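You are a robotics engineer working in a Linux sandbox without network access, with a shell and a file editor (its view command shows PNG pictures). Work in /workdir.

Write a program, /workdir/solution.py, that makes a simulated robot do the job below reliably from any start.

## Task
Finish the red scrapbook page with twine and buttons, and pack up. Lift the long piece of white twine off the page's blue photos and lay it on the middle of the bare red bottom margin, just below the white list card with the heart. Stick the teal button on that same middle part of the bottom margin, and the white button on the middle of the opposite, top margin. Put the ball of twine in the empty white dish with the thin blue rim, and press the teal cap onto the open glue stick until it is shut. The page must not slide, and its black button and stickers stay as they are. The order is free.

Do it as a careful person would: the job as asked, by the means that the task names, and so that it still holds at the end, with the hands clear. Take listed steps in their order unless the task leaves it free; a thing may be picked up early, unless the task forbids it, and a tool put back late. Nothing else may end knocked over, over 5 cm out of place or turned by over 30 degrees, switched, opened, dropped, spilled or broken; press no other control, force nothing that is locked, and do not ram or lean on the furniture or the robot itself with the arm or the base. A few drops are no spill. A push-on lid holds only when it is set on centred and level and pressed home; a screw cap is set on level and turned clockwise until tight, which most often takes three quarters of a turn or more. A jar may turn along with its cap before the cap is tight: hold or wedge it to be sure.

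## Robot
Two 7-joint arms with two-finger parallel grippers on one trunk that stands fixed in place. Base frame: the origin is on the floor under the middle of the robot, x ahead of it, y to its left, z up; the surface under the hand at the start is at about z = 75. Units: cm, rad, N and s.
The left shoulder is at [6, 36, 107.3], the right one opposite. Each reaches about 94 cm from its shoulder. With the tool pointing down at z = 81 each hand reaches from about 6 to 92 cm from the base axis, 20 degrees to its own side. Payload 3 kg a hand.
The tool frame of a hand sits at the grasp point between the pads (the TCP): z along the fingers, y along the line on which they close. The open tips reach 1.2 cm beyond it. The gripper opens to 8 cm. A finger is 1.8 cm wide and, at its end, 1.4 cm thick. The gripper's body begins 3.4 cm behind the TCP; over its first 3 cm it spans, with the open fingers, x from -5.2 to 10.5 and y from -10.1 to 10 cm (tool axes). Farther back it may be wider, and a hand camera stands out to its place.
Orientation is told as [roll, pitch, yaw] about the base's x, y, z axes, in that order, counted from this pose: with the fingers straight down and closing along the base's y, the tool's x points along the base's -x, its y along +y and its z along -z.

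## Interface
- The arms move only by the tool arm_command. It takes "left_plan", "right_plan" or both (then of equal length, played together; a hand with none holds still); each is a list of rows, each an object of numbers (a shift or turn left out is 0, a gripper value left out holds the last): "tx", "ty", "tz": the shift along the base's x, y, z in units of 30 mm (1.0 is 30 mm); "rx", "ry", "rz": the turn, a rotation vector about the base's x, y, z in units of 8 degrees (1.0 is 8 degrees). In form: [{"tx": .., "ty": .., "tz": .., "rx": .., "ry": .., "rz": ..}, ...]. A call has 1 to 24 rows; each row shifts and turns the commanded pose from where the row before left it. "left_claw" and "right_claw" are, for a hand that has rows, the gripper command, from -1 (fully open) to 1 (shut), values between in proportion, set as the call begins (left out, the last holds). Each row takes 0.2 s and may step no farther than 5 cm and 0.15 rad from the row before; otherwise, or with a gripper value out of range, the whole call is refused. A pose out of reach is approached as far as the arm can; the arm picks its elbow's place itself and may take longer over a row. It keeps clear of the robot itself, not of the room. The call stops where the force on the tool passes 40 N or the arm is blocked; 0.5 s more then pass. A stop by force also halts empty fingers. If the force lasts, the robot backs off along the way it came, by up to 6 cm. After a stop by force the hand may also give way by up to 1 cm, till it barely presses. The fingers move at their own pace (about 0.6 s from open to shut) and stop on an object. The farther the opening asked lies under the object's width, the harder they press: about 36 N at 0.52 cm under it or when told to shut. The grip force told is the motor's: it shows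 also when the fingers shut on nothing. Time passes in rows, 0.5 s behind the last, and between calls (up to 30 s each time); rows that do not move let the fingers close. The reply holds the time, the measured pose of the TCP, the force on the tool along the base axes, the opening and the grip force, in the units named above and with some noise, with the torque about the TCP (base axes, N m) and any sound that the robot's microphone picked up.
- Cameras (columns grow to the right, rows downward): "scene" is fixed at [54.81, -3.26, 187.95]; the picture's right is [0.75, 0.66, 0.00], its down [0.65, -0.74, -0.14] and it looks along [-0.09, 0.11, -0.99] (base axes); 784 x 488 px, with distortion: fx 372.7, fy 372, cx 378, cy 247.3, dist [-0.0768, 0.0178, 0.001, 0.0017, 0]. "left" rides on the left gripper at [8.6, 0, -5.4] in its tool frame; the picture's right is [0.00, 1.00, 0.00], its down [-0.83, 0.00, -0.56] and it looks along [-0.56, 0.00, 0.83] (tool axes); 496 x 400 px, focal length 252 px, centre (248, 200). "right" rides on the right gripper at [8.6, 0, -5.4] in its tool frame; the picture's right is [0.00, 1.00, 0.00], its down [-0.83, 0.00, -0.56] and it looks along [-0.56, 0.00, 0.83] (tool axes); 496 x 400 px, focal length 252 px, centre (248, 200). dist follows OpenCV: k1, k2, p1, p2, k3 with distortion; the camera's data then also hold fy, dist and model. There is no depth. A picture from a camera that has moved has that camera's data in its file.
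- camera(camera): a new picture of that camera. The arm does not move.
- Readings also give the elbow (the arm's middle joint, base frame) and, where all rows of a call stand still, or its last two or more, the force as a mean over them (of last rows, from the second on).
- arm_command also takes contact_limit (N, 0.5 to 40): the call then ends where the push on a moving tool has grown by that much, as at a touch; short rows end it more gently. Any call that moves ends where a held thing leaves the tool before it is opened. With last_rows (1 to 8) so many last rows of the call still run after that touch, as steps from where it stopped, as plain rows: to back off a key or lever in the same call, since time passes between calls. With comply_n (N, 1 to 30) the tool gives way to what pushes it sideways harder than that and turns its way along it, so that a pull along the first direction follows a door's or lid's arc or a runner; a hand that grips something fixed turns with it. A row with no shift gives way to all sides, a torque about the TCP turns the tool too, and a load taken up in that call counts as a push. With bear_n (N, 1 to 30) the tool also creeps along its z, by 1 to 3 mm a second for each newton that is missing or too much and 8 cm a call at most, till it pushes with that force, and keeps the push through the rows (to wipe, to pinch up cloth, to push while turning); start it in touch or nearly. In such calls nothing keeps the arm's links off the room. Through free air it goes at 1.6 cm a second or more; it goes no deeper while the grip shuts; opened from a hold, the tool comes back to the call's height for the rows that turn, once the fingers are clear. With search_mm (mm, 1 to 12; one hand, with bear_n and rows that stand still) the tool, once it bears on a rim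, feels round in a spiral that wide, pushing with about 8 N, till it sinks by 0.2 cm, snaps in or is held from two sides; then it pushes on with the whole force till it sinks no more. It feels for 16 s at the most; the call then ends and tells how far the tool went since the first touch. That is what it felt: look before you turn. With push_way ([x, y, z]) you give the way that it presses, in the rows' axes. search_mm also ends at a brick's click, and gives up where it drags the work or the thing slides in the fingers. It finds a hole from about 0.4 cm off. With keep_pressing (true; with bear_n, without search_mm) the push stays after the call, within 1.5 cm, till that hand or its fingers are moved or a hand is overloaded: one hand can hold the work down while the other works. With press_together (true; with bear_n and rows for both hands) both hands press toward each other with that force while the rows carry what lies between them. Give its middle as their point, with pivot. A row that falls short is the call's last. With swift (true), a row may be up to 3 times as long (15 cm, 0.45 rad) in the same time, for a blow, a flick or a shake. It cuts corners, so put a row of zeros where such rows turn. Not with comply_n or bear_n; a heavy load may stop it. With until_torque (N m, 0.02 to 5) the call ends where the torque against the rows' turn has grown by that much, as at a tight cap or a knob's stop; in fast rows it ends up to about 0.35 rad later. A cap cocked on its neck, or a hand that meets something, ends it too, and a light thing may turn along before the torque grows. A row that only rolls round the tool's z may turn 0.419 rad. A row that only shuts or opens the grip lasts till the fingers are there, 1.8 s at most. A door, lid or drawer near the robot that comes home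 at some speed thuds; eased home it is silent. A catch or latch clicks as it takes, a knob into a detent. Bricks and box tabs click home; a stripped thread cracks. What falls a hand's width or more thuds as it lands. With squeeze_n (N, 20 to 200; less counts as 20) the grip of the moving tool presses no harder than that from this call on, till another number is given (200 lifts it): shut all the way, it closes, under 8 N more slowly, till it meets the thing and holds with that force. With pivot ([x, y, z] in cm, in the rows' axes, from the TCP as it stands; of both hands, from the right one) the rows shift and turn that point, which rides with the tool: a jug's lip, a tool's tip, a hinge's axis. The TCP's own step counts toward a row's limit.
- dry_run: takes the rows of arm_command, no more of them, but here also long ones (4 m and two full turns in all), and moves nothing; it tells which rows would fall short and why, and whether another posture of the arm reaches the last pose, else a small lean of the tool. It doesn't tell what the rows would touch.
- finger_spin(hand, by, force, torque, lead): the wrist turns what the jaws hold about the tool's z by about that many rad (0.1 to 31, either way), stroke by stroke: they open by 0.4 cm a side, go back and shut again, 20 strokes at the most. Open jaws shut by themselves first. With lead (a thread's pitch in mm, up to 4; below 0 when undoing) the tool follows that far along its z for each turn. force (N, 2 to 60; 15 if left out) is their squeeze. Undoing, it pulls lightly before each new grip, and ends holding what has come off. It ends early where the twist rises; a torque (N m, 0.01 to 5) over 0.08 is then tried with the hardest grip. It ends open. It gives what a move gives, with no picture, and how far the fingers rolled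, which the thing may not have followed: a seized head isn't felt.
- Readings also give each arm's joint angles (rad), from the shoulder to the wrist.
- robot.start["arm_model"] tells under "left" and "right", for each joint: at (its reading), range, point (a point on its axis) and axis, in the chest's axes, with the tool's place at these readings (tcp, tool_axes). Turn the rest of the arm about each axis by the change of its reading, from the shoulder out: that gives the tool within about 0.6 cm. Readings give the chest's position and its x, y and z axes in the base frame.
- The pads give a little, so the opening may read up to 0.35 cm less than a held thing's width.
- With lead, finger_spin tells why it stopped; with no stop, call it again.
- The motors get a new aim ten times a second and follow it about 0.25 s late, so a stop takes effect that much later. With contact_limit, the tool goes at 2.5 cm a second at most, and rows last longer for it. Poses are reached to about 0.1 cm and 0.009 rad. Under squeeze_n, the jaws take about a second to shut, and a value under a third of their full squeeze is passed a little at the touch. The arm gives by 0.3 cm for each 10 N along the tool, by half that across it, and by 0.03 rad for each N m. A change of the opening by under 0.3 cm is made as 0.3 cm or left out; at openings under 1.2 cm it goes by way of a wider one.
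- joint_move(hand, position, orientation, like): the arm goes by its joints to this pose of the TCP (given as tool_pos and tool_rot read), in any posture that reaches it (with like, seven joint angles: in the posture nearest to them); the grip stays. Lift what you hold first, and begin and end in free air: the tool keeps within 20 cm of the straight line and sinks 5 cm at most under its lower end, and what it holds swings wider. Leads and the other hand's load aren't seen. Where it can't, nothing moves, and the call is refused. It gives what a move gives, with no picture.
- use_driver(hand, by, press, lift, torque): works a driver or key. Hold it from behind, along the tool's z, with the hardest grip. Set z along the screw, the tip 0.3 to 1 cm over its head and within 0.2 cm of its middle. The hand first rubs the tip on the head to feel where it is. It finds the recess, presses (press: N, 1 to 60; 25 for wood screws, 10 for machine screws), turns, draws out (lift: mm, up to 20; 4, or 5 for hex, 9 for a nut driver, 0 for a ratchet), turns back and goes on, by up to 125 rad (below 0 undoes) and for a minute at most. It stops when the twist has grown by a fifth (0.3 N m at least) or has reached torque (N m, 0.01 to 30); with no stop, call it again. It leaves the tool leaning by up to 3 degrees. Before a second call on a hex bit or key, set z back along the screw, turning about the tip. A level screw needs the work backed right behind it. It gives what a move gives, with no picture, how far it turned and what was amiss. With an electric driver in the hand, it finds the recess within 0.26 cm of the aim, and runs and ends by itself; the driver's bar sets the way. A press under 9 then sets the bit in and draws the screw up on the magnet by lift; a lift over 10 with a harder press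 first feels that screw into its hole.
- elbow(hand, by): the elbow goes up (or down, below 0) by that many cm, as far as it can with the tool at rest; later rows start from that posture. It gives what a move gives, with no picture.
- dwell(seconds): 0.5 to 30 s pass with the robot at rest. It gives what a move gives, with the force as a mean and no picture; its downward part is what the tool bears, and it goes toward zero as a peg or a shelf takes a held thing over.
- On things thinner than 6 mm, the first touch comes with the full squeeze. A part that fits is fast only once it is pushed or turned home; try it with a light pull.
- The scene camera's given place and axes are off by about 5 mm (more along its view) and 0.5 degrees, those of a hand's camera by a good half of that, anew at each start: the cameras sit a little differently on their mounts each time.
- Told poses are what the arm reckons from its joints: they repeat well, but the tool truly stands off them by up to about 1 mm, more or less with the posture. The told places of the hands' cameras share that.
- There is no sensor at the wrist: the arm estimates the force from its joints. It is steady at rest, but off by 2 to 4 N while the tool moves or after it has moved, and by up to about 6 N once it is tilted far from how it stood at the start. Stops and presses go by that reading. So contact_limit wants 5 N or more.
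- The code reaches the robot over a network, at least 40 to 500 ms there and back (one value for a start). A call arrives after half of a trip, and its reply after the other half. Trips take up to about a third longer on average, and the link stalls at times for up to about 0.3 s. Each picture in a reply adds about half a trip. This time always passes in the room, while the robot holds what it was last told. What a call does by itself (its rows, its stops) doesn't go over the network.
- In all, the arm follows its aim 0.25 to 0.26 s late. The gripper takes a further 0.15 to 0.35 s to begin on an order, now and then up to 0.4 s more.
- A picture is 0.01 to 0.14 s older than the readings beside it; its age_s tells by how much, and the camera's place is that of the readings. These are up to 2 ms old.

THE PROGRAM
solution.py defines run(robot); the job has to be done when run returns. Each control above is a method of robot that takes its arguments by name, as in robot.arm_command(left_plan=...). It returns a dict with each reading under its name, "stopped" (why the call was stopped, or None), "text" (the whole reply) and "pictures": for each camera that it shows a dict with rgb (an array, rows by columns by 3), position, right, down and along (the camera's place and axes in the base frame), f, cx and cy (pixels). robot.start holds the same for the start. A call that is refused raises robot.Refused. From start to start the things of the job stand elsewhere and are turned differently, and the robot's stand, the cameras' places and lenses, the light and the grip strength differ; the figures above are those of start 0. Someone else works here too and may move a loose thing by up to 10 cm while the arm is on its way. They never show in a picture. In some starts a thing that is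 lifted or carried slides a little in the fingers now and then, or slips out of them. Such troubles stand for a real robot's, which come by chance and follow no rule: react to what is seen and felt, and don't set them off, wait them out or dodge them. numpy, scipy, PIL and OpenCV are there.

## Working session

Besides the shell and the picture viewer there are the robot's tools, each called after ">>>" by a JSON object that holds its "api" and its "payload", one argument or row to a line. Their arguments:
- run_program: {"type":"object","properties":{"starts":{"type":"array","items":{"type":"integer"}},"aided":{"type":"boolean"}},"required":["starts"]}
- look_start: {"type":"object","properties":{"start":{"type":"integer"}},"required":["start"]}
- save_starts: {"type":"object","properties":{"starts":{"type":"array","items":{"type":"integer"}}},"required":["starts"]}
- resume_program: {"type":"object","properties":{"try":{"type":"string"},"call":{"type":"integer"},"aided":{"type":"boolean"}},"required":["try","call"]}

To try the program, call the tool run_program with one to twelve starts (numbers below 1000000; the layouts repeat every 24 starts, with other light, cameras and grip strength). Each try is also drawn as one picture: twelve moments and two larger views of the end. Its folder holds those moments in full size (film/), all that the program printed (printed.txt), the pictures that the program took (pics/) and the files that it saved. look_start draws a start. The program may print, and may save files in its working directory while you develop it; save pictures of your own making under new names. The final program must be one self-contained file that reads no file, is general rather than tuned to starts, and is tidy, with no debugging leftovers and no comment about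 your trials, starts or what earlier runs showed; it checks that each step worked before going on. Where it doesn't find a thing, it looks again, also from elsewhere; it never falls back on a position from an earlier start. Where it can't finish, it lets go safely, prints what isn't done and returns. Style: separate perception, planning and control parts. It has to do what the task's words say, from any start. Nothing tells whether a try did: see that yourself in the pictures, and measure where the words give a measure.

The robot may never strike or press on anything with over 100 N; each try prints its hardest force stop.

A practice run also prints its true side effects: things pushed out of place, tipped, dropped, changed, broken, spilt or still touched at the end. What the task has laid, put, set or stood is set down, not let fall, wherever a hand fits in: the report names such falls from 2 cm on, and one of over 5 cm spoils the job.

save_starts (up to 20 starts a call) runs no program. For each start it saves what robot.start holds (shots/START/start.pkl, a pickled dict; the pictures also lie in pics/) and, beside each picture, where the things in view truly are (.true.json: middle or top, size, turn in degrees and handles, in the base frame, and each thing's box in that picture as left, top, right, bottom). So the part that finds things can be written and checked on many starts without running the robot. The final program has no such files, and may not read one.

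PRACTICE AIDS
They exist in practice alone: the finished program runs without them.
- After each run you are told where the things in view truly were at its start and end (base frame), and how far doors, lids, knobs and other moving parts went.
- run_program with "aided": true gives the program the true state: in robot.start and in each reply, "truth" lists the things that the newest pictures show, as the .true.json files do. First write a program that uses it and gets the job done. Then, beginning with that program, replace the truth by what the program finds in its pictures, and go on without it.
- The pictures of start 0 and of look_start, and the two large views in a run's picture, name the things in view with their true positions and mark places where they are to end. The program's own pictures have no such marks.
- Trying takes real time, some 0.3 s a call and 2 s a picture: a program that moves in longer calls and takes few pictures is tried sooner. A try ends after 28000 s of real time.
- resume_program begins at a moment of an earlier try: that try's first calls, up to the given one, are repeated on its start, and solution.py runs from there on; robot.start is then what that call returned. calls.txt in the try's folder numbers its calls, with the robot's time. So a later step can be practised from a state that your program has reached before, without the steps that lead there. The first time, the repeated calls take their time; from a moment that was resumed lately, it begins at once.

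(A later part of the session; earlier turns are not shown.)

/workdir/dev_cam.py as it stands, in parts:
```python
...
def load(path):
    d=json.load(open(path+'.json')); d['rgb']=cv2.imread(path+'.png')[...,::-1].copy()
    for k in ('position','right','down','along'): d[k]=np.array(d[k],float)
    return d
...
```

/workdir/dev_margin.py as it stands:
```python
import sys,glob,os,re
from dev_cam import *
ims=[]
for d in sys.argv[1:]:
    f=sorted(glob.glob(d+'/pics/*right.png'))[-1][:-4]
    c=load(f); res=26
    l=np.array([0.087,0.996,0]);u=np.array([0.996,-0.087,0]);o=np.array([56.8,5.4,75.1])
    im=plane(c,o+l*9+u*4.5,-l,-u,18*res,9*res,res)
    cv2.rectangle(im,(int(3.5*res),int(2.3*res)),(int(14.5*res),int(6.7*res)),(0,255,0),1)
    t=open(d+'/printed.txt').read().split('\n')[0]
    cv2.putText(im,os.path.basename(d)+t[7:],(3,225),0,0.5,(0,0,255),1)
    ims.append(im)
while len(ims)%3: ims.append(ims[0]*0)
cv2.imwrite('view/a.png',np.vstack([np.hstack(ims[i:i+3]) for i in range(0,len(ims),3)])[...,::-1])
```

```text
right move [67.7 -3.1 77. ] -> [67.74, -2.98, 77.09] [-0.002, -0.004, -0.099] F [-0.3, -0.2, 1.1] w 1.34 0.0 stop None t 9.2 []
right move [67.7 -3.1 76.2] -> [67.75, -3.11, 76.68] [-0.002, -0.004, -0.099] F [0.1, -0.4, 1.3] w 1.34 0.0 stop stopped in row 11 (right hand): the force on the tool changed by as much as was asked; the commanded pose now lies on the row's line, as far along as the tool got t 11.9 []
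right grip 0 -> [67.75, -3.1, 76.69] [-0.002, -0.004, -0.099] F [0.0, 0.0, 1.2] w 0.0 20.8 stop None t 13.3 []
right move [67.75 -3.1  89.69] -> [67.71, -3.09, 89.7] [-0.002, -0.004, -0.099] F [0.0, 0.5, -0.7] w 0.0 20.8 stop None t 16.4 []
right move [55.991 -3.863 89.   ] -> [56.04, -3.9, 88.95] [0.0, 0.0, -0.085] F [0.8, 0.1, 0.7] w 0.0 21.2 stop None t 18.8 []
   T {'name': 'long piece of twine', 'centre': [56.0, -3.8, 83.6], 'corners': [[60.1, -2.2, 81.2], [60.1, -2.2, 81.2], [51.8, -3.9, 77.0], [51.8, -3.9, 77.0]], 'top_z': 87.8}
right move [55.991 -3.863 87.   ] -> [56.04, -3.87, 87.05] [0.0, 0.002, -0.085] F [0.4, 0.0, 1.7] w 0.0 21.5 stop None t 19.9 []
right move [56.904  6.595 76.9  ] -> [56.84, 6.6, 76.96] [0.0, 0.0, -0.093] F [-0.7, -1.7, -0.4] w 0.0 21.1 stop None t 24.7 []
right move [57.165  9.583 76.7  ] -> [57.15, 9.65, 76.65] [0.002, 0.0, -0.093] F [-0.6, -0.3, 0.2] w 0.0 21.3 stop None t 26.6 []
right move [57.165  9.583 76.55 ] -> [57.23, 9.58, 76.53] [0.002, 0.0, -0.082] F [-0.7, 0.4, -0.2] w 0.0 20.4 stop None t 27.4 []
right grip 1.0 -> [57.26, 9.55, 76.54] [0.002, 0.0, -0.082] F [-0.9, 0.7, -0.3] w 1.01 0.0 stop None t 28.6 []
right move [57.165  9.583 82.   ] -> [57.06, 9.57, 81.99] [0.002, 0.0, -0.084] F [-1.0, 0.5, -0.4] w 1.01 0.0 stop None t 31.4 []
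right move [62.   5.4 82. ] -> [62.1, 5.35, 82.01] [-0.007, 0.598, -0.005] F [-2.6, 1.0, 0.0] w 1.01 0.0 stop None t 33.3 []
   T {'name': 'long piece of twine', 'centre': [56.6, 7.4, 75.2], 'corners': [[60.9, 7.6, 75.3], [53.1, 10.6, 75.1], [53.1, 5.9, 75.1], [62.0, 3.6, 75.2]], 'top_z': 75.3}

start 6: the program ran to its end; ended at 32 s after 17 calls; force stops 0; side effects: none; picture: runs/012_start6/film.png
truly, at the start (base frame, cm): long piece of twine middle [67.8, -3.1, 75.5]; page bottom margin top [56.8, 5.4, 75.0], turned -95.0 degrees; self-adhesive button middle [46.4, 3.8, 75.3], turned -143.0 degrees; page top margin top [82.5, -0.4, 75.0], turned -95.0 degrees; self-adhesive button middle [41.3, 10.5, 75.3], turned -101.0 degrees; ball of twine middle [46.2, 38.4, 78.3], turned 71.0 degrees; bead dish middle [33.5, 53.7, 76.2], turned -157.0 degrees; glue stick middle [35.6, -16.3, 79.1], turned 0.0 degrees; self-adhesive button middle [67.0, -28.5, 75.3], turned -90.0 degrees; self-adhesive button middle [67.5, -33.5, 75.3], turned -65.0 degrees; ticket booth sticker middle [68.3, -8.1, 75.6], turned -90.0 degrees; card middle [76.0, -33.0, 75.0], turned -86.0 degrees; glue stick cap middle [42.0, -24.0, 76.7], turned -90.0 degrees; scrapbook page middle [69.6, 3.0, 75.2], turned -95.0 degrees; brown tape roll middle [68.7, 28.6, 75.3], turned -90.0 degrees; paper film frame middle [63.2, 35.6, 75.3], its own corners [[61.7, 36.1, 75.2], [62.1, 34.4, 75.2], [64.6, 35.1, 75.3], [64.2, 36.9, 75.3]], 100% lying open
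truly, at the end (base frame, cm): long piece of twine middle [55.8, 3.2, 75.1]; page bottom margin top [56.8, 5.4, 75.0], turned -95.0 degrees; self-adhesive button middle [46.4, 3.8, 75.3], turned -143.0 degrees; page top margin top [82.5, -0.4, 75.0], turned -95.0 degrees; self-adhesive button middle [41.3, 10.5, 75.3], turned -101.0 degrees; ball of twine middle [46.2, 38.4, 78.3], turned 71.0 degrees; bead dish middle [33.5, 53.7, 76.2], turned -157.0 degrees; glue stick middle [35.6, -16.3, 79.1], turned 0.0 degrees; self-adhesive button middle [62.1, 7.5, 75.4], turned -70.0 degrees; heart sticker middle [65.3, 5.0, 75.2], turned -90.0 degrees; short piece of twine middle [64.1, 8.7, 75.3]; scrapbook page middle [69.6, 3.0, 75.2], turned -95.0 degrees; ticket booth sticker middle [68.3, -8.1, 75.6], turned -90.0 degrees; star sticker middle [80.3, 10.0, 75.3], turned -90.0 degrees; brown tape roll middle [68.7, 28.6, 75.3], turned -90.0 degrees; film strip paper middle [59.3, 33.9, 75.0], its own corners [[56.6, 34.8, 75.0], [57.7, 31.6, 75.0], [62.0, 33.1, 75.0], [61.0, 36.3, 75.0]], 100% lying open
variant (0, -1, 10.5, 3)
left move [ 45  45 105] -> [45.02, 45.0, 104.99] [-0.002, -0.003, -0.002] F [0.1, 0.1, -0.1] w 8.0 0.0 stop None t 2.0 []
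right move [67.7 -3.1 82. ] -> [67.66, -3.07, 82.06] [0.0, 0.002, -0.101] F [0.0, 0.1, -0.5] w 8.0 0.1 stop None t 4.0 []
right grip 1.3 -> [67.69, -3.1, 81.96] [0.002, 0.002, -0.101] F [0.3, 0.2, 0.3] w 1.3 0.0 stop None t 5.4 []
right move [67.7 -3.1 77. ] -> [67.72, -3.13, 77.1] [-0.003, -0.003, -0.101] F [0.0, 0.2, 1.5] w 1.3 0.1 stop None t 6.4 []
right move [67.7 -3.1 76.2] -> [67.76, -3.09, 76.62] [-0.002, -0.002, -0.101] F [0.0, -0.7, 1.3] w 1.3 0.1 stop stopped in row 13 (right hand): the force on the tool changed by as much as was asked; the commanded pose now lies on the row's line, as far along as the tool got t 9.7 []
right grip 0 -> [67.75, -3.08, 76.62] [-0.002, -0.002, -0.101] F [0.1, -0.3, 1.2] w 0.0 18.8 stop None t 10.8 []
right move [67.75 -3.08 89.62] -> [67.74, -3.1, 89.68] [-0.002, -0.002, -0.101] F [0.3, -0.1, -0.3] w 0.0 18.6 stop None t 14.0 []
right move [57.609 14.663 89.   ] -> [57.61, 14.65, 88.86] [0.002, 0.005, -0.086] F [1.0, -0.2, 0.6] w 0.0 18.2 stop None t 17.4 []
   T {'name': 'long piece of twine', 'centre': [57.6, 14.6, 83.6], 'corners': [[62.2, 15.5, 81.3], [62.2, 15.5, 81.3], [53.1, 14.7, 77.1], [53.1, 14.7, 77.1]], 'top_z': 87.7}
right move [57.609 14.663 87.   ] -> [57.6, 14.69, 87.08] [-0.002, -0.002, -0.084] F [0.3, 0.2, 1.2] w 0.0 18.7 stop None t 18.6 []
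right move [56.696  4.205 76.9  ] -> [56.83, 4.15, 76.97] [-0.002, -0.002, -0.084] F [0.1, 1.5, 1.0] w 0.0 19.3 stop None t 23.4 []
right move [56.435  1.217 76.7  ] -> [56.38, 1.29, 76.74] [0.002, 0.002, -0.091] F [-0.5, 1.0, -0.1] w 0.0 18.4 stop None t 25.4 []
right move [56.435  1.217 76.55 ] -> [56.4, 1.15, 76.53] [0.002, 0.002, -0.091] F [-0.7, 0.0, 0.5] w 0.0 18.4 stop None t 26.2 []
right grip 1.0 -> [56.45, 1.19, 76.56] [0.002, 0.002, -0.091] F [-0.5, 0.3, 0.4] w 1.0 0.1 stop None t 27.2 []
right move [56.435  1.217 82.   ] -> [56.42, 1.16, 81.94] [0.003, 0.002, -0.082] F [-0.1, 0.7, -0.4] w 1.0 0.2 stop None t 30.0 []
right move [62.   5.4 82. ] -> [61.98, 5.43, 81.95] [0.0, 0.592, -0.002] F [-1.4, 0.2, -1.6] w 1.0 0.1 stop None t 31.9 []
   T {'name': 'long piece of twine', 'centre': [55.8, 3.2, 75.1], 'corners': [[60.4, 4.4, 75.3], [61.0, 7.6, 75.2], [52.1, 4.0, 75.1], [52.7, -0.4, 75.1]], 'top_z': 75.3}

start 7: the program ran to its end; ended at 39 s after 17 calls; force stops 0; side effects: none; picture: runs/012_start7/film.png
truly, at the start (base frame, cm): long piece of twine middle [67.8, -3.1, 75.5]; page bottom margin top [56.8, 5.4, 75.0], turned -95.0 degrees; self-adhesive button middle [43.4, -2.7, 75.3], turned -130.0 degrees; page top margin top [82.5, -0.4, 75.0], turned -95.0 degrees; self-adhesive button middle [26.4, -0.5, 75.3], turned -175.0 degrees; ball of twine middle [31.1, 9.4, 78.3], turned -116.0 degrees; bead dish middle [33.5, 41.1, 76.2], turned 156.0 degrees; glue stick middle [45.4, -14.9, 79.1], turned -49.0 degrees; glue stick cap middle [42.0, -24.0, 76.7], turned -90.0 degrees; self-adhesive button middle [67.0, -28.5, 75.3], turned -90.0 degrees; ticket booth sticker middle [68.3, -8.1, 75.6], turned -90.0 degrees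; self-adhesive button middle [62.1, 7.5, 75.4], turned -70.0 degrees; self-adhesive button middle [67.5, -33.5, 75.3], turned -65.0 degrees; short piece of twine middle [64.1, 8.7, 75.3]; brown tape roll middle [68.7, 28.6, 75.3], turned -90.0 degrees; film strip paper middle [59.3, 33.9, 75.0], its own corners [[56.6, 34.8, 75.0], [57.7, 31.6, 75.0], [62.0, 33.1, 75.0], [61.0, 36.3, 75.0]], 100% lying open
truly, at the end (base frame, cm): long piece of twine middle [56.9, 6.5, 75.1]; page bottom margin top [56.8, 5.5, 75.0], turned -95.0 degrees; self-adhesive button middle [43.4, -2.7, 75.3], turned -130.0 degrees; page top margin top [82.5, -0.4, 75.0], turned -95.0 degrees; self-adhesive button middle [26.4, -0.5, 75.3], turned -175.0 degrees; ball of twine middle [31.1, 9.4, 78.3], turned -116.0 degrees; bead dish middle [33.5, 41.1, 76.2], turned 156.0 degrees; glue stick middle [45.4, -14.9, 79.1], turned -49.0 degrees; self-adhesive button middle [62.1, 7.6, 75.4], turned -70.0 degrees; heart sticker middle [65.3, 5.0, 75.2], turned -90.0 degrees; short piece of twine middle [64.1, 8.7, 75.3]; scrapbook page middle [69.7, 3.0, 75.2], turned -95.0 degrees; ticket booth sticker middle [68.3, -8.1, 75.6], turned -90.0 degrees; star sticker middle [80.3, 10.0, 75.3], turned -90.0 degrees; brown tape roll middle [68.7, 28.6, 75.3], turned -90.0 degrees; film strip paper middle [59.3, 33.9, 75.0], its own corners [[56.6, 34.8, 75.0], [57.7, 31.6, 75.0], [62.0, 33.1, 75.0], [61.0, 36.3, 75.0]], 100% lying open
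variant (1.57, 1, 10.5, 3)
left move [ 45  45 105] -> [44.98, 44.99, 104.89] [-0.004, -0.001, -0.002] F [0.4, -0.4, -0.8] w 7.99 0.1 stop None t 2.4 []
right move [67.7 -3.1 82. ] -> [67.68, -3.08, 81.99] [-0.002, 0.007, -0.103] F [-2.3, 0.4, 0.3] w 7.99 0.1 stop None t 5.2 []
right grip 1.3 -> [67.68, -3.11, 81.99] [0.0, 0.004, -0.103] F [-1.3, 1.1, -0.2] w 1.29 0.0 stop None t 7.3 []
right move [67.7 -3.1 77. ] -> [67.7, -3.03, 77.04] [-0.004, -0.007, -0.092] F [-1.9, 2.2, 3.4] w 1.29 0.1 stop None t 8.6 []
right move [67.7 -3.1 76.2] -> [67.75, -3.04, 76.61] [0.002, -0.002, -0.099] F [-2.6, 0.6, 2.9] w 1.29 0.3 stop stopped in row 13 (right hand): the force on the tool changed by as much as was asked; the commanded pose now lies on the row's line, as far along as the tool got t 12.1 []
right grip 0 -> [67.75, -3.03, 76.61] [0.002, -0.002, -0.099] F [-2.3, 1.1, 2.8] w 0.0 33.7 stop None t 13.6 []
right move [67.75 -3.03 89.61] -> [67.7, -3.09, 89.64] [0.002, -0.003, -0.101] F [-1.1, 1.2, 0.6] w 0.0 33.5 stop None t 17.0 []
right move [55.991 -3.863 89.   ] -> [56.01, -3.81, 89.06] [0.0, 0.007, 1.487] F [-1.3, 0.8, 0.8] w 0.0 33.9 stop None t 20.2 []
   T {'name': 'long piece of twine', 'centre': [55.6, -3.8, 83.8], 'corners': [[56.0, 0.9, 81.4], [56.0, 0.9, 81.4], [54.0, -8.2, 77.4], [54.0, -8.2, 77.4]], 'top_z': 87.9}
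right move [55.991 -3.863 87.   ] -> [55.95, -3.87, 86.91] [0.007, 0.001, 1.473] F [-1.4, 2.7, 0.1] w 0.0 33.8 stop None t 22.2 []
right move [56.904  6.595 76.9  ] -> [56.96, 6.61, 76.9] [-0.004, -0.005, 1.483] F [-1.5, -1.4, 3.3] w 0.0 34.0 stop None t 27.2 []
right move [57.165  9.583 76.7  ] -> [57.15, 9.65, 76.72] [-0.007, 0.003, 1.483] F [-1.4, -0.9, -1.0] w 0.0 33.7 stop None t 29.3 []
right move [57.165  9.583 76.55 ] -> [57.19, 9.58, 76.53] [0.005, 0.0, 1.483] F [-2.9, 1.1, 0.1] w 0.0 33.6 stop None t 30.3 []
right grip 1.0 -> [57.19, 9.58, 76.54] [0.005, 0.0, 1.483] F [-2.9, 1.1, 0.0] w 0.99 0.0 stop None t 31.8 []
right move [57.165  9.583 82.   ] -> [57.21, 9.55, 82.0] [0.005, 0.0, 1.483] F [-2.3, 0.8, 0.5] w 0.99 0.0 stop None t 34.8 []
right move [62.   5.4 82. ] -> [62.0, 5.46, 82.06] [-0.002, 0.601, 0.004] F [-2.6, 0.8, -0.7] w 0.99 0.1 stop None t 38.1 []
   T {'name': 'long piece of twine', 'centre': [56.9, 6.5, 75.1], 'corners': [[59.4, 9.7, 75.1], [57.7, 11.0, 75.1], [51.7, 2.2, 75.1], [55.3, 2.2, 75.1]], 'top_z': 75.2}

start 9: the program ran to its end; ended at 40 s after 17 calls; force stops 0; side effects: none; picture: runs/012_start9/film.png
truly, at the start (base frame, cm): long piece of twine middle [67.8, -3.1, 75.5]; page bottom margin top [56.8, 5.4, 75.0], turned -95.0 degrees; self-adhesive button middle [41.9, -7.4, 75.3], turned 131.0 degrees; page top margin top [82.5, -0.4, 75.0], turned -95.0 degrees; self-adhesive button middle [27.0, 9.1, 75.3], turned 67.0 degrees; ball of twine middle [40.9, 37.0, 78.3], turned -108.0 degrees; bead dish middle [28.5, 29.3, 76.2], turned 81.0 degrees; glue stick middle [28.6, -22.3, 79.1], turned -41.0 degrees; film strip paper middle [59.3, 33.9, 75.0], its own corners [[56.6, 34.8, 75.0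], [57.7, 31.6, 75.0], [62.0, 33.1, 75.0], [61.0, 36.3, 75.0]], 100% lying open; paper camera middle [59.3, 36.2, 75.2], its own corners [[57.5, 38.4, 75.2], [56.4, 35.8, 75.2], [61.1, 33.9, 75.2], [62.2, 36.5, 75.3]], 100% lying open; paper pennant middle [59.6, 36.7, 75.2], its own corners [[58.3, 36.7, 75.2], [58.3, 36.5, 75.2], [61.4, 35.5, 75.3], [60.4, 38.1, 75.2]], 100% lying open; paper clock face middle [59.5, 36.6, 75.1], its own corners [[58.1, 37.9, 75.1], [58.1, 35.1, 75.1], [61.0, 35.2, 75.2], [61.0, 38.1, 75.2]], 100% lying open; paper film frame middle [63.2, 35.6, 75.3], its own corners [[61.7, 36.1, 75.2], [62.1, 34.4, 75.2], [64.6, 35.1, 75.3], [64.2, 36.9, 75.3]], 100% lying open; round paper tag middle [62.7, 37.9, 75.3], its own corners [[60.8, 39.8, 75.2], [60.7, 35.8, 75.3], [64.7, 36.0, 75.4], [64.7, 40.1, 75.3]], 100% lying open; black paper offcut middle [56.6, 38.6, 75.0], its own corners [[52.5, 39.2, 75.0], [55.8, 35.1, 75.0], [60.4, 37.5, 75.0], [57.6, 42.7, 75.0]], 100% lying open; small paper flag middle [57.4, 39.3, 75.2], its own corners [[57.0, 39.0, 75.2], [57.0, 38.9, 75.2], [57.8, 38.6, 75.2], [57.7, 40.7, 75.2]], 100% lying open
truly, at the end (base frame, cm): long piece of twine middle [58.0, 3.7, 75.3]; page bottom margin top [56.9, 5.4, 75.0], turned -95.0 degrees; self-adhesive button middle [41.9, -7.4, 75.3], turned 131.0 degrees; page top margin top [82.6, -0.4, 75.0], turned -95.0 degrees; self-adhesive button middle [27.0, 9.1, 75.3], turned 67.0 degrees; ball of twine middle [40.9, 37.0, 78.3], turned -108.0 degrees; bead dish middle [28.5, 29.3, 76.2], turned 81.0 degrees; glue stick middle [28.6, -22.3, 79.1], turned -41.0 degrees; self-adhesive button middle [62.2, 7.5, 75.4], turned -70.0 degrees; heart sticker middle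 [65.3, 4.9, 75.2], turned -90.0 degrees; short piece of twine middle [64.1, 8.7, 75.3]; scrapbook page middle [69.7, 3.0, 75.2], turned -95.0 degrees; ticket booth sticker middle [68.4, -8.2, 75.6], turned -90.0 degrees; star sticker middle [80.4, 9.9, 75.3], turned -90.0 degrees; brown tape roll middle [68.7, 28.6, 75.3], turned -90.0 degrees; film strip paper middle [59.3, 33.9, 75.0], its own corners [[56.6, 34.8, 75.0], [57.7, 31.6, 75.0], [62.0, 33.1, 75.0], [61.0, 36.3, 75.0]], 100% lying open
variant (1.57, -1, 10.5, 3)
left move [ 45  45 105] -> [45.17, 44.98, 104.98] [0.0, 0.0, 0.0] F [-0.3, -1.1, 1.0] w 8.01 0.1 stop None t 2.5 []
right move [67.7 -3.1 82. ] -> [67.71, -3.19, 82.01] [-0.007, 0.0, -0.101] F [-1.1, -0.4, 0.0] w 8.01 0.0 stop None t 5.0 []
right grip 1.3 -> [67.69, -3.05, 81.96] [-0.005, -0.002, -0.099] F [-0.1, -0.8, -0.6] w 1.29 0.0 stop None t 6.7 []
right move [67.7 -3.1 77. ] -> [67.72, -3.16, 77.08] [0.007, 0.0, -0.1] F [-0.8, -0.3, 0.6] w 1.29 0.0 stop None t 8.0 []
right move [67.7 -3.1 76.2] -> [67.75, -3.15, 76.67] [0.0, 0.005, -0.099] F [-0.1, -0.1, 0.1] w 1.26 0.0 stop stopped in row 13 (right hand): the force on the tool changed by as much as was asked; the commanded pose now lies on the row's line, as far along as the tool got t 11.5 []
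right grip 0 -> [67.76, -3.15, 76.68] [0.0, 0.005, -0.099] F [0.0, -0.1, -0.2] w 0.0 25.9 stop None t 12.8 []
right move [67.76 -3.15 89.68] -> [67.7, -3.16, 89.65] [0.0, 0.007, -0.099] F [0.7, 0.3, -1.3] w 0.0 26.3 stop None t 16.3 []
right move [57.609 14.663 89.   ] -> [57.6, 14.61, 88.97] [-0.002, -0.003, 1.474] F [-0.6, -2.0, -0.3] w 0.0 26.1 stop None t 20.0 []
   T {'name': 'long piece of twine', 'centre': [57.8, 14.5, 83.4], 'corners': [[57.9, 18.0, 80.9], [57.9, 18.0, 80.9], [57.1, 10.9, 76.8], [57.1, 10.9, 76.8]], 'top_z': 87.8}
right move [57.609 14.663 87.   ] -> [57.59, 14.68, 87.03] [-0.002, -0.003, 1.491] F [0.1, -0.6, -0.5] w 0.0 26.3 stop None t 22.1 []
right move [56.696  4.205 76.9  ] -> [56.81, 4.22, 76.93] [0.0, 0.002, 1.482] F [-0.3, -0.4, -0.6] w 0.0 26.5 stop None t 27.3 []
right move [56.435  1.217 76.7  ] -> [56.37, 1.17, 76.68] [0.002, 0.002, 1.482] F [-1.8, 0.9, -0.7] w 0.0 26.2 stop None t 29.7 []
right move [56.435  1.217 76.55 ] -> [56.46, 1.25, 76.6] [0.002, 0.002, 1.482] F [-1.1, -0.1, -0.7] w 0.0 26.7 stop None t 30.8 []
right grip 1.0 -> [56.45, 1.24, 76.62] [0.0, 0.002, 1.482] F [-0.9, -0.5, 0.1] w 0.99 0.1 stop None t 32.2 []
right move [56.435  1.217 82.   ] -> [56.46, 1.27, 81.96] [0.005, -0.001, 1.483] F [0.2, -0.6, -1.1] w 0.99 0.1 stop None t 35.3 []
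right move [62.   5.4 82. ] -> [62.01, 5.34, 81.98] [0.002, 0.592, 0.007] F [0.9, -0.6, -1.2] w 0.99 0.2 stop None t 38.6 []
   T {'name': 'long piece of twine', 'centre': [58.0, 3.7, 75.3], 'corners': [[60.0, 0.6, 76.1], [58.7, 8.7, 75.1], [55.1, 6.4, 75.1], [56.8, 0.4, 75.1]], 'top_z': 76.2}
```

```bash
cd /workdir && ls runs && python3 dev_margin.py $(ls -d runs/* | tail -8)
```

```text
002_start1
004_start0
005_start0
006_start0
007_start0
008_start0
009_start0
010_start0
011_start0
012_start0
012_start2
012_start3
012_start4
012_start5
012_start6
012_start7
012_start9
```

View /workdir/view/a.png

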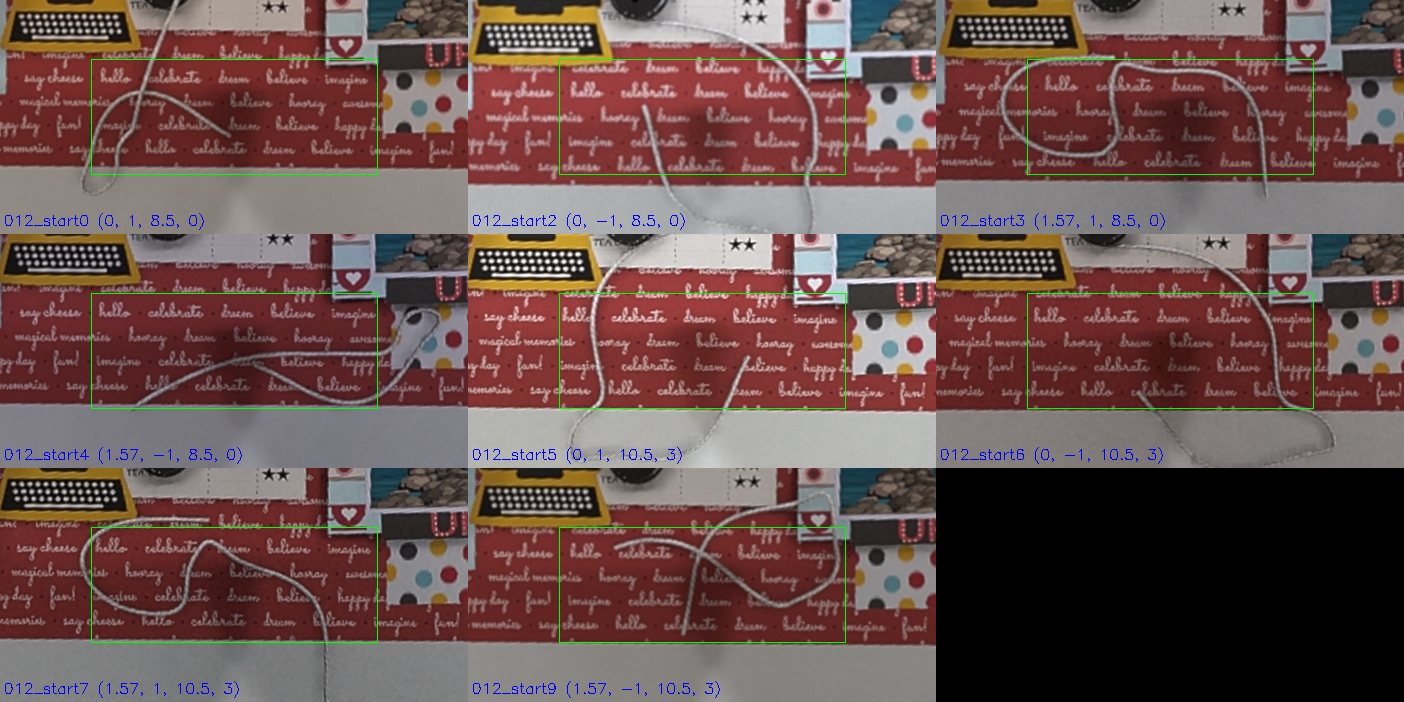

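```bash
cd /workdir
python3 - <<'E'
import pickle,numpy as np,cv2
ims=[]
for s in [0,1,2,3,5,8,13,16]:
    st=pickle.load(open(f'shots/{s}/start.pkl','rb'))
    row=[]
    for h in ['left','right']:
        im=st['pictures'][h]['rgb']
        row+= [cv2.resize(im[255:355,85:185],None,fx=2,fy=2,interpolation=cv2.INTER_CUBIC),cv2.resize(im[255:355,315:415],None,fx=2,fy=2,interpolation=cv2.INTER_CUBIC)]
    ims.append(np.hstack(row))
cv2.imwrite('view/a.png',np.hstack([np.vstack(ims[:4]),np.vstack(ims[4:])])[...,::-1])
for s in range(24):
    st=pickle.load(open(f'shots/{s}/start.pkl','rb'))
    p=st['pictures']['left'];q=st['pictures']['right']
    if s<4: print(p['f'],q['f'],p['cx'],p['cy'],'dist' in p, p['position']-np.array(st['left_tool_pos']), q['position']-np.array(st['right_tool_pos']),p['along'])
E
```

```text
252.4 252.4 248.0 200.0 False [-8.67 -0.01  5.36] [-8.51  0.    5.36] [ 5.635e-01 -1.000e-04 -8.262e-01]
252.4 252.4 248.0 200.0 False [-8.6   0.01  5.36] [-8.71 -0.03  5.4 ] [ 5.630e-01 -8.000e-04 -8.265e-01]
252.4 252.4 248.0 200.0 False [-8.59  0.06  5.34] [-8.73 -0.1   5.37] [ 5.630e-01 -3.000e-04 -8.266e-01]
252.4 252.4 248.0 200.0 False [-8.62  0.03  5.34] [-8.59 -0.1   5.37] [ 0.5619 -0.0009 -0.8272]
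```

View /workdir/view/a.png

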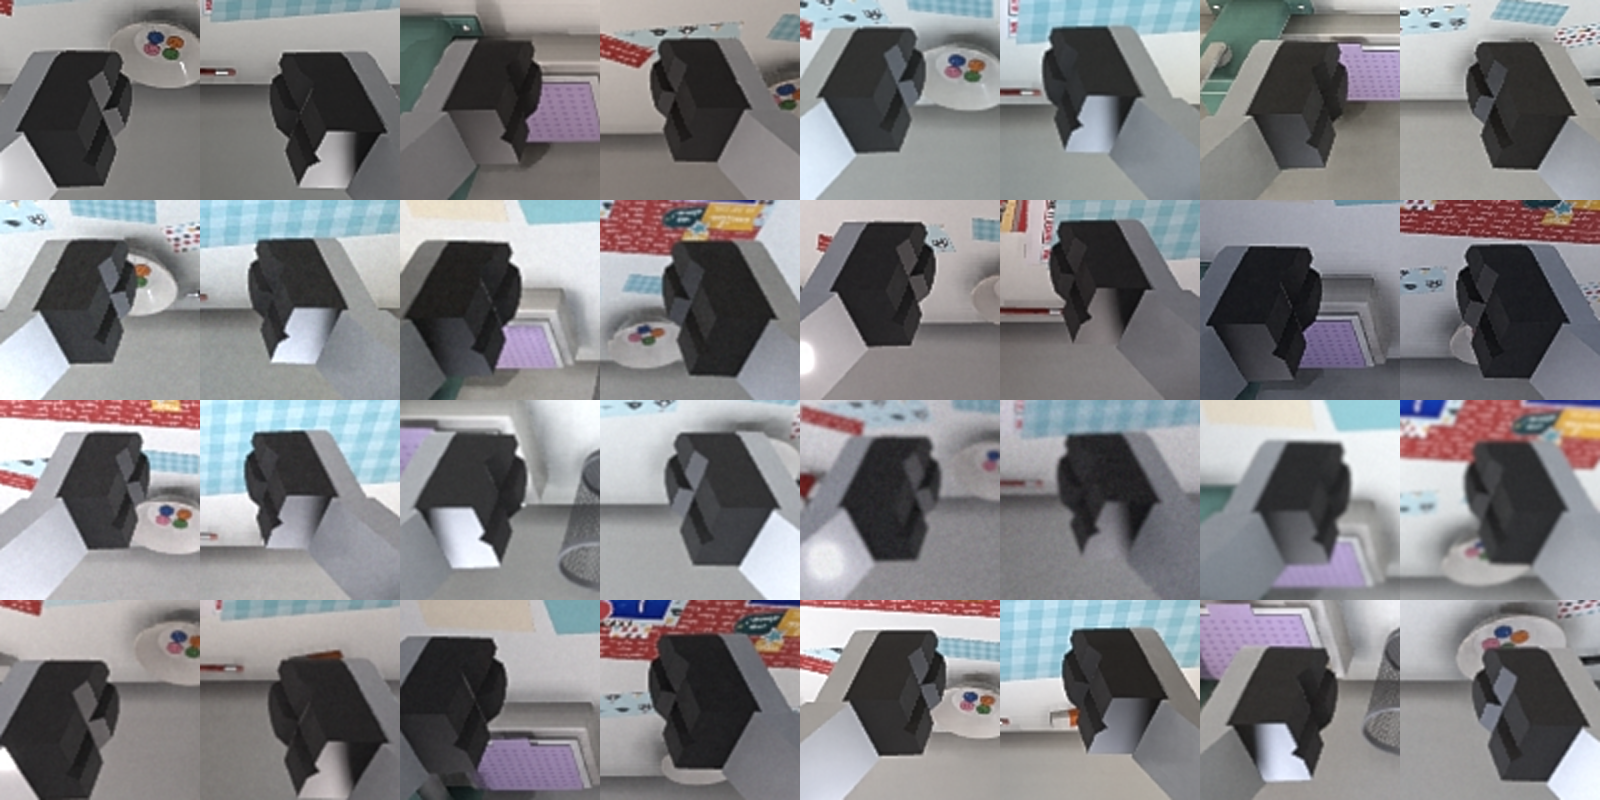

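```bash
cd /workdir && ls && cat dev_base.py && cat dev_cam.py && cat dev_sheet.py
```

```text
dev_base.py
dev_cam.py
dev_list.py
dev_margin.py
dev_sheet.py
pics
runs
shots
solution.py
start0
view
import numpy as np, time, pickle
from scipy.spatial.transform import Rotation as Rot
np.set_printoptions(precision=3,suppress=True,linewidth=200)
class B:
    def __init__(s,robot):
        s.robot=robot; s.r=robot.start; s.n=0
    def pose(s,h):
        return np.array(s.r[h+'_tool_pos']),Rot.from_euler('xyz',s.r[h+'_tool_rot'])
    def rows(s,h,p,R=None,step=4,ang=0.14,w=None):
        p0,R0=s.pose(h)
        if R is None: R=R0
        if not isinstance(R,Rot): R=Rot.from_euler('xyz',R)
        d=np.array(p)-p0
        if w is None: w=(R*R0.inv()).as_rotvec()
        n=int(max(np.ceil(np.linalg.norm(d)/step),np.ceil(np.linalg.norm(w)/ang),1))
        row=dict(zip(['tx','ty','tz'],map(float,d/n/3))); row.update(zip(['rx','ry','rz'],map(float,np.degrees(w)/n/8)))
        return [row]*n
    def move(s,h,p,R=None,step=4,w=None,**kw):
        rows=s.rows(h,p,R,step,w=w)
        while rows:
            s.r=s.robot.arm_command(**{h+'_plan':rows[:24]},**kw); rows=rows[24:]
            if s.r['stopped']: break
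        s.say(h,'move %s'%np.array(p))
    def say(s,h,m):
        r=s.r
        print(h,m,'->',r[h+'_tool_pos'],r[h+'_tool_rot'],'F',r[h+'_wrist_force'],'w',r[h+'_grip_width'],r[h+'_grasp_force'],'stop',r['stopped'],'t',r['clock'],[k+':'+str(r[k]) for k in r if 'sound' in k or 'heard' in k])
    def grip(s,h,width,n=1,**kw):
        s.r=s.robot.arm_command(**{h+'_plan':[{}]*n,h+'_claw':float(1-width/4)},**kw); s.say(h,'grip %s'%width)
    def cam(s,c,show=()):
        r=s.robot.camera(camera=c)
        for t in r.get('truth',[]):
            if any(k in t['name'] for k in show): print('   T',t)
        return r
import json,cv2,numpy as np
def load(path):
    d=json.load(open(path+'.json')); d['rgb']=cv2.imread(path+'.png')[...,::-1].copy()
    for k in ('position','right','down','along'): d[k]=np.array(d[k],float)
    return d
def project(c,P):
    Q=np.asarray(P,float)-c['position']
    x=Q@c['right'];y=Q@c['down'];z=Q@c['along']
    x=x/z;y=y/z
    if 'dist' in c:
        k1,k2,p1,p2,k3=c['dist']; r2=x*x+y*y; g=1+k1*r2+k2*r2*r2+k3*r2**3
        x,y=x*g+2*p1*x*y+p2*(r2+2*x*x),y*g+p1*(r2+2*y*y)+2*p2*x*y
    return np.stack([c['f']*x+c['cx'],c.get('fy',c['f'])*y+c['cy']],-1)
def plane(c,o,u,v,nu,nv,res):
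    a,b=np.meshgrid(np.arange(nu)/res,np.arange(nv)/res)
    P=np.array(o)+a[...,None]*np.array(u)+b[...,None]*np.array(v)
    uv=project(c,P).astype(np.float32)
    return cv2.remap(c['rgb'],uv[...,0],uv[...,1],cv2.INTER_CUBIC)
def grid(im,res,x0,y0,sx,sy,step=1):
    im=im.copy(); ov=im.copy()
    for i in range(0,int(im.shape[1]/res)+1,step):
        cv2.line(ov,(int(i*res),0),(int(i*res),im.shape[0]),(0,255,0),1)
    for i in range(0,int(im.shape[0]/res)+1,step):
        cv2.line(ov,(0,int(i*res)),(im.shape[1],int(i*res)),(0,255,0),1)
    im=cv2.addWeighted(im,.75,ov,.25,0)
    for i in range(0,int(im.shape[1]/res)+1,max(2,step)): cv2.putText(im,'%g'%(x0+sx*i),(int(i*res)+2,12),0,0.4,(255,255,0),1)
    for i in range(0,int(im.shape[0]/res)+1,max(2,step)): cv2.putText(im,'%g'%(y0+sy*i),(2,int(i*res)-2),0,0.4,(255,255,0),1)
    return im
import sys,cv2,numpy as np,os
def sheet(files,out,cols=3,scale=1.0,flip=False):
    ims=[]
    for f in files:
        im=cv2.imread(f)
        if flip: im=im[::-1].copy()
        im=cv2.resize(im,None,fx=scale,fy=scale,interpolation=cv2.INTER_CUBIC if scale>1 else cv2.INTER_AREA)
        cv2.putText(im,os.path.basename(f)[:-4],(5,16),0,0.5,(0,200,255),1,cv2.LINE_AA)
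        ims.append(im)
    h=max(i.shape[0] for i in ims); w=max(i.shape[1] for i in ims)
    rows=(len(ims)+cols-1)//cols
    M=np.zeros((rows*h,cols*w,3),np.uint8)
    for k,im in enumerate(ims):
        M[(k//cols)*h:(k//cols)*h+im.shape[0],(k%cols)*w:(k%cols)*w+im.shape[1]]=im
    cv2.imwrite(out,M)
if __name__=='__main__':
    sheet(sys.argv[4:],sys.argv[1],int(sys.argv[2]),float(sys.argv[3]))
```

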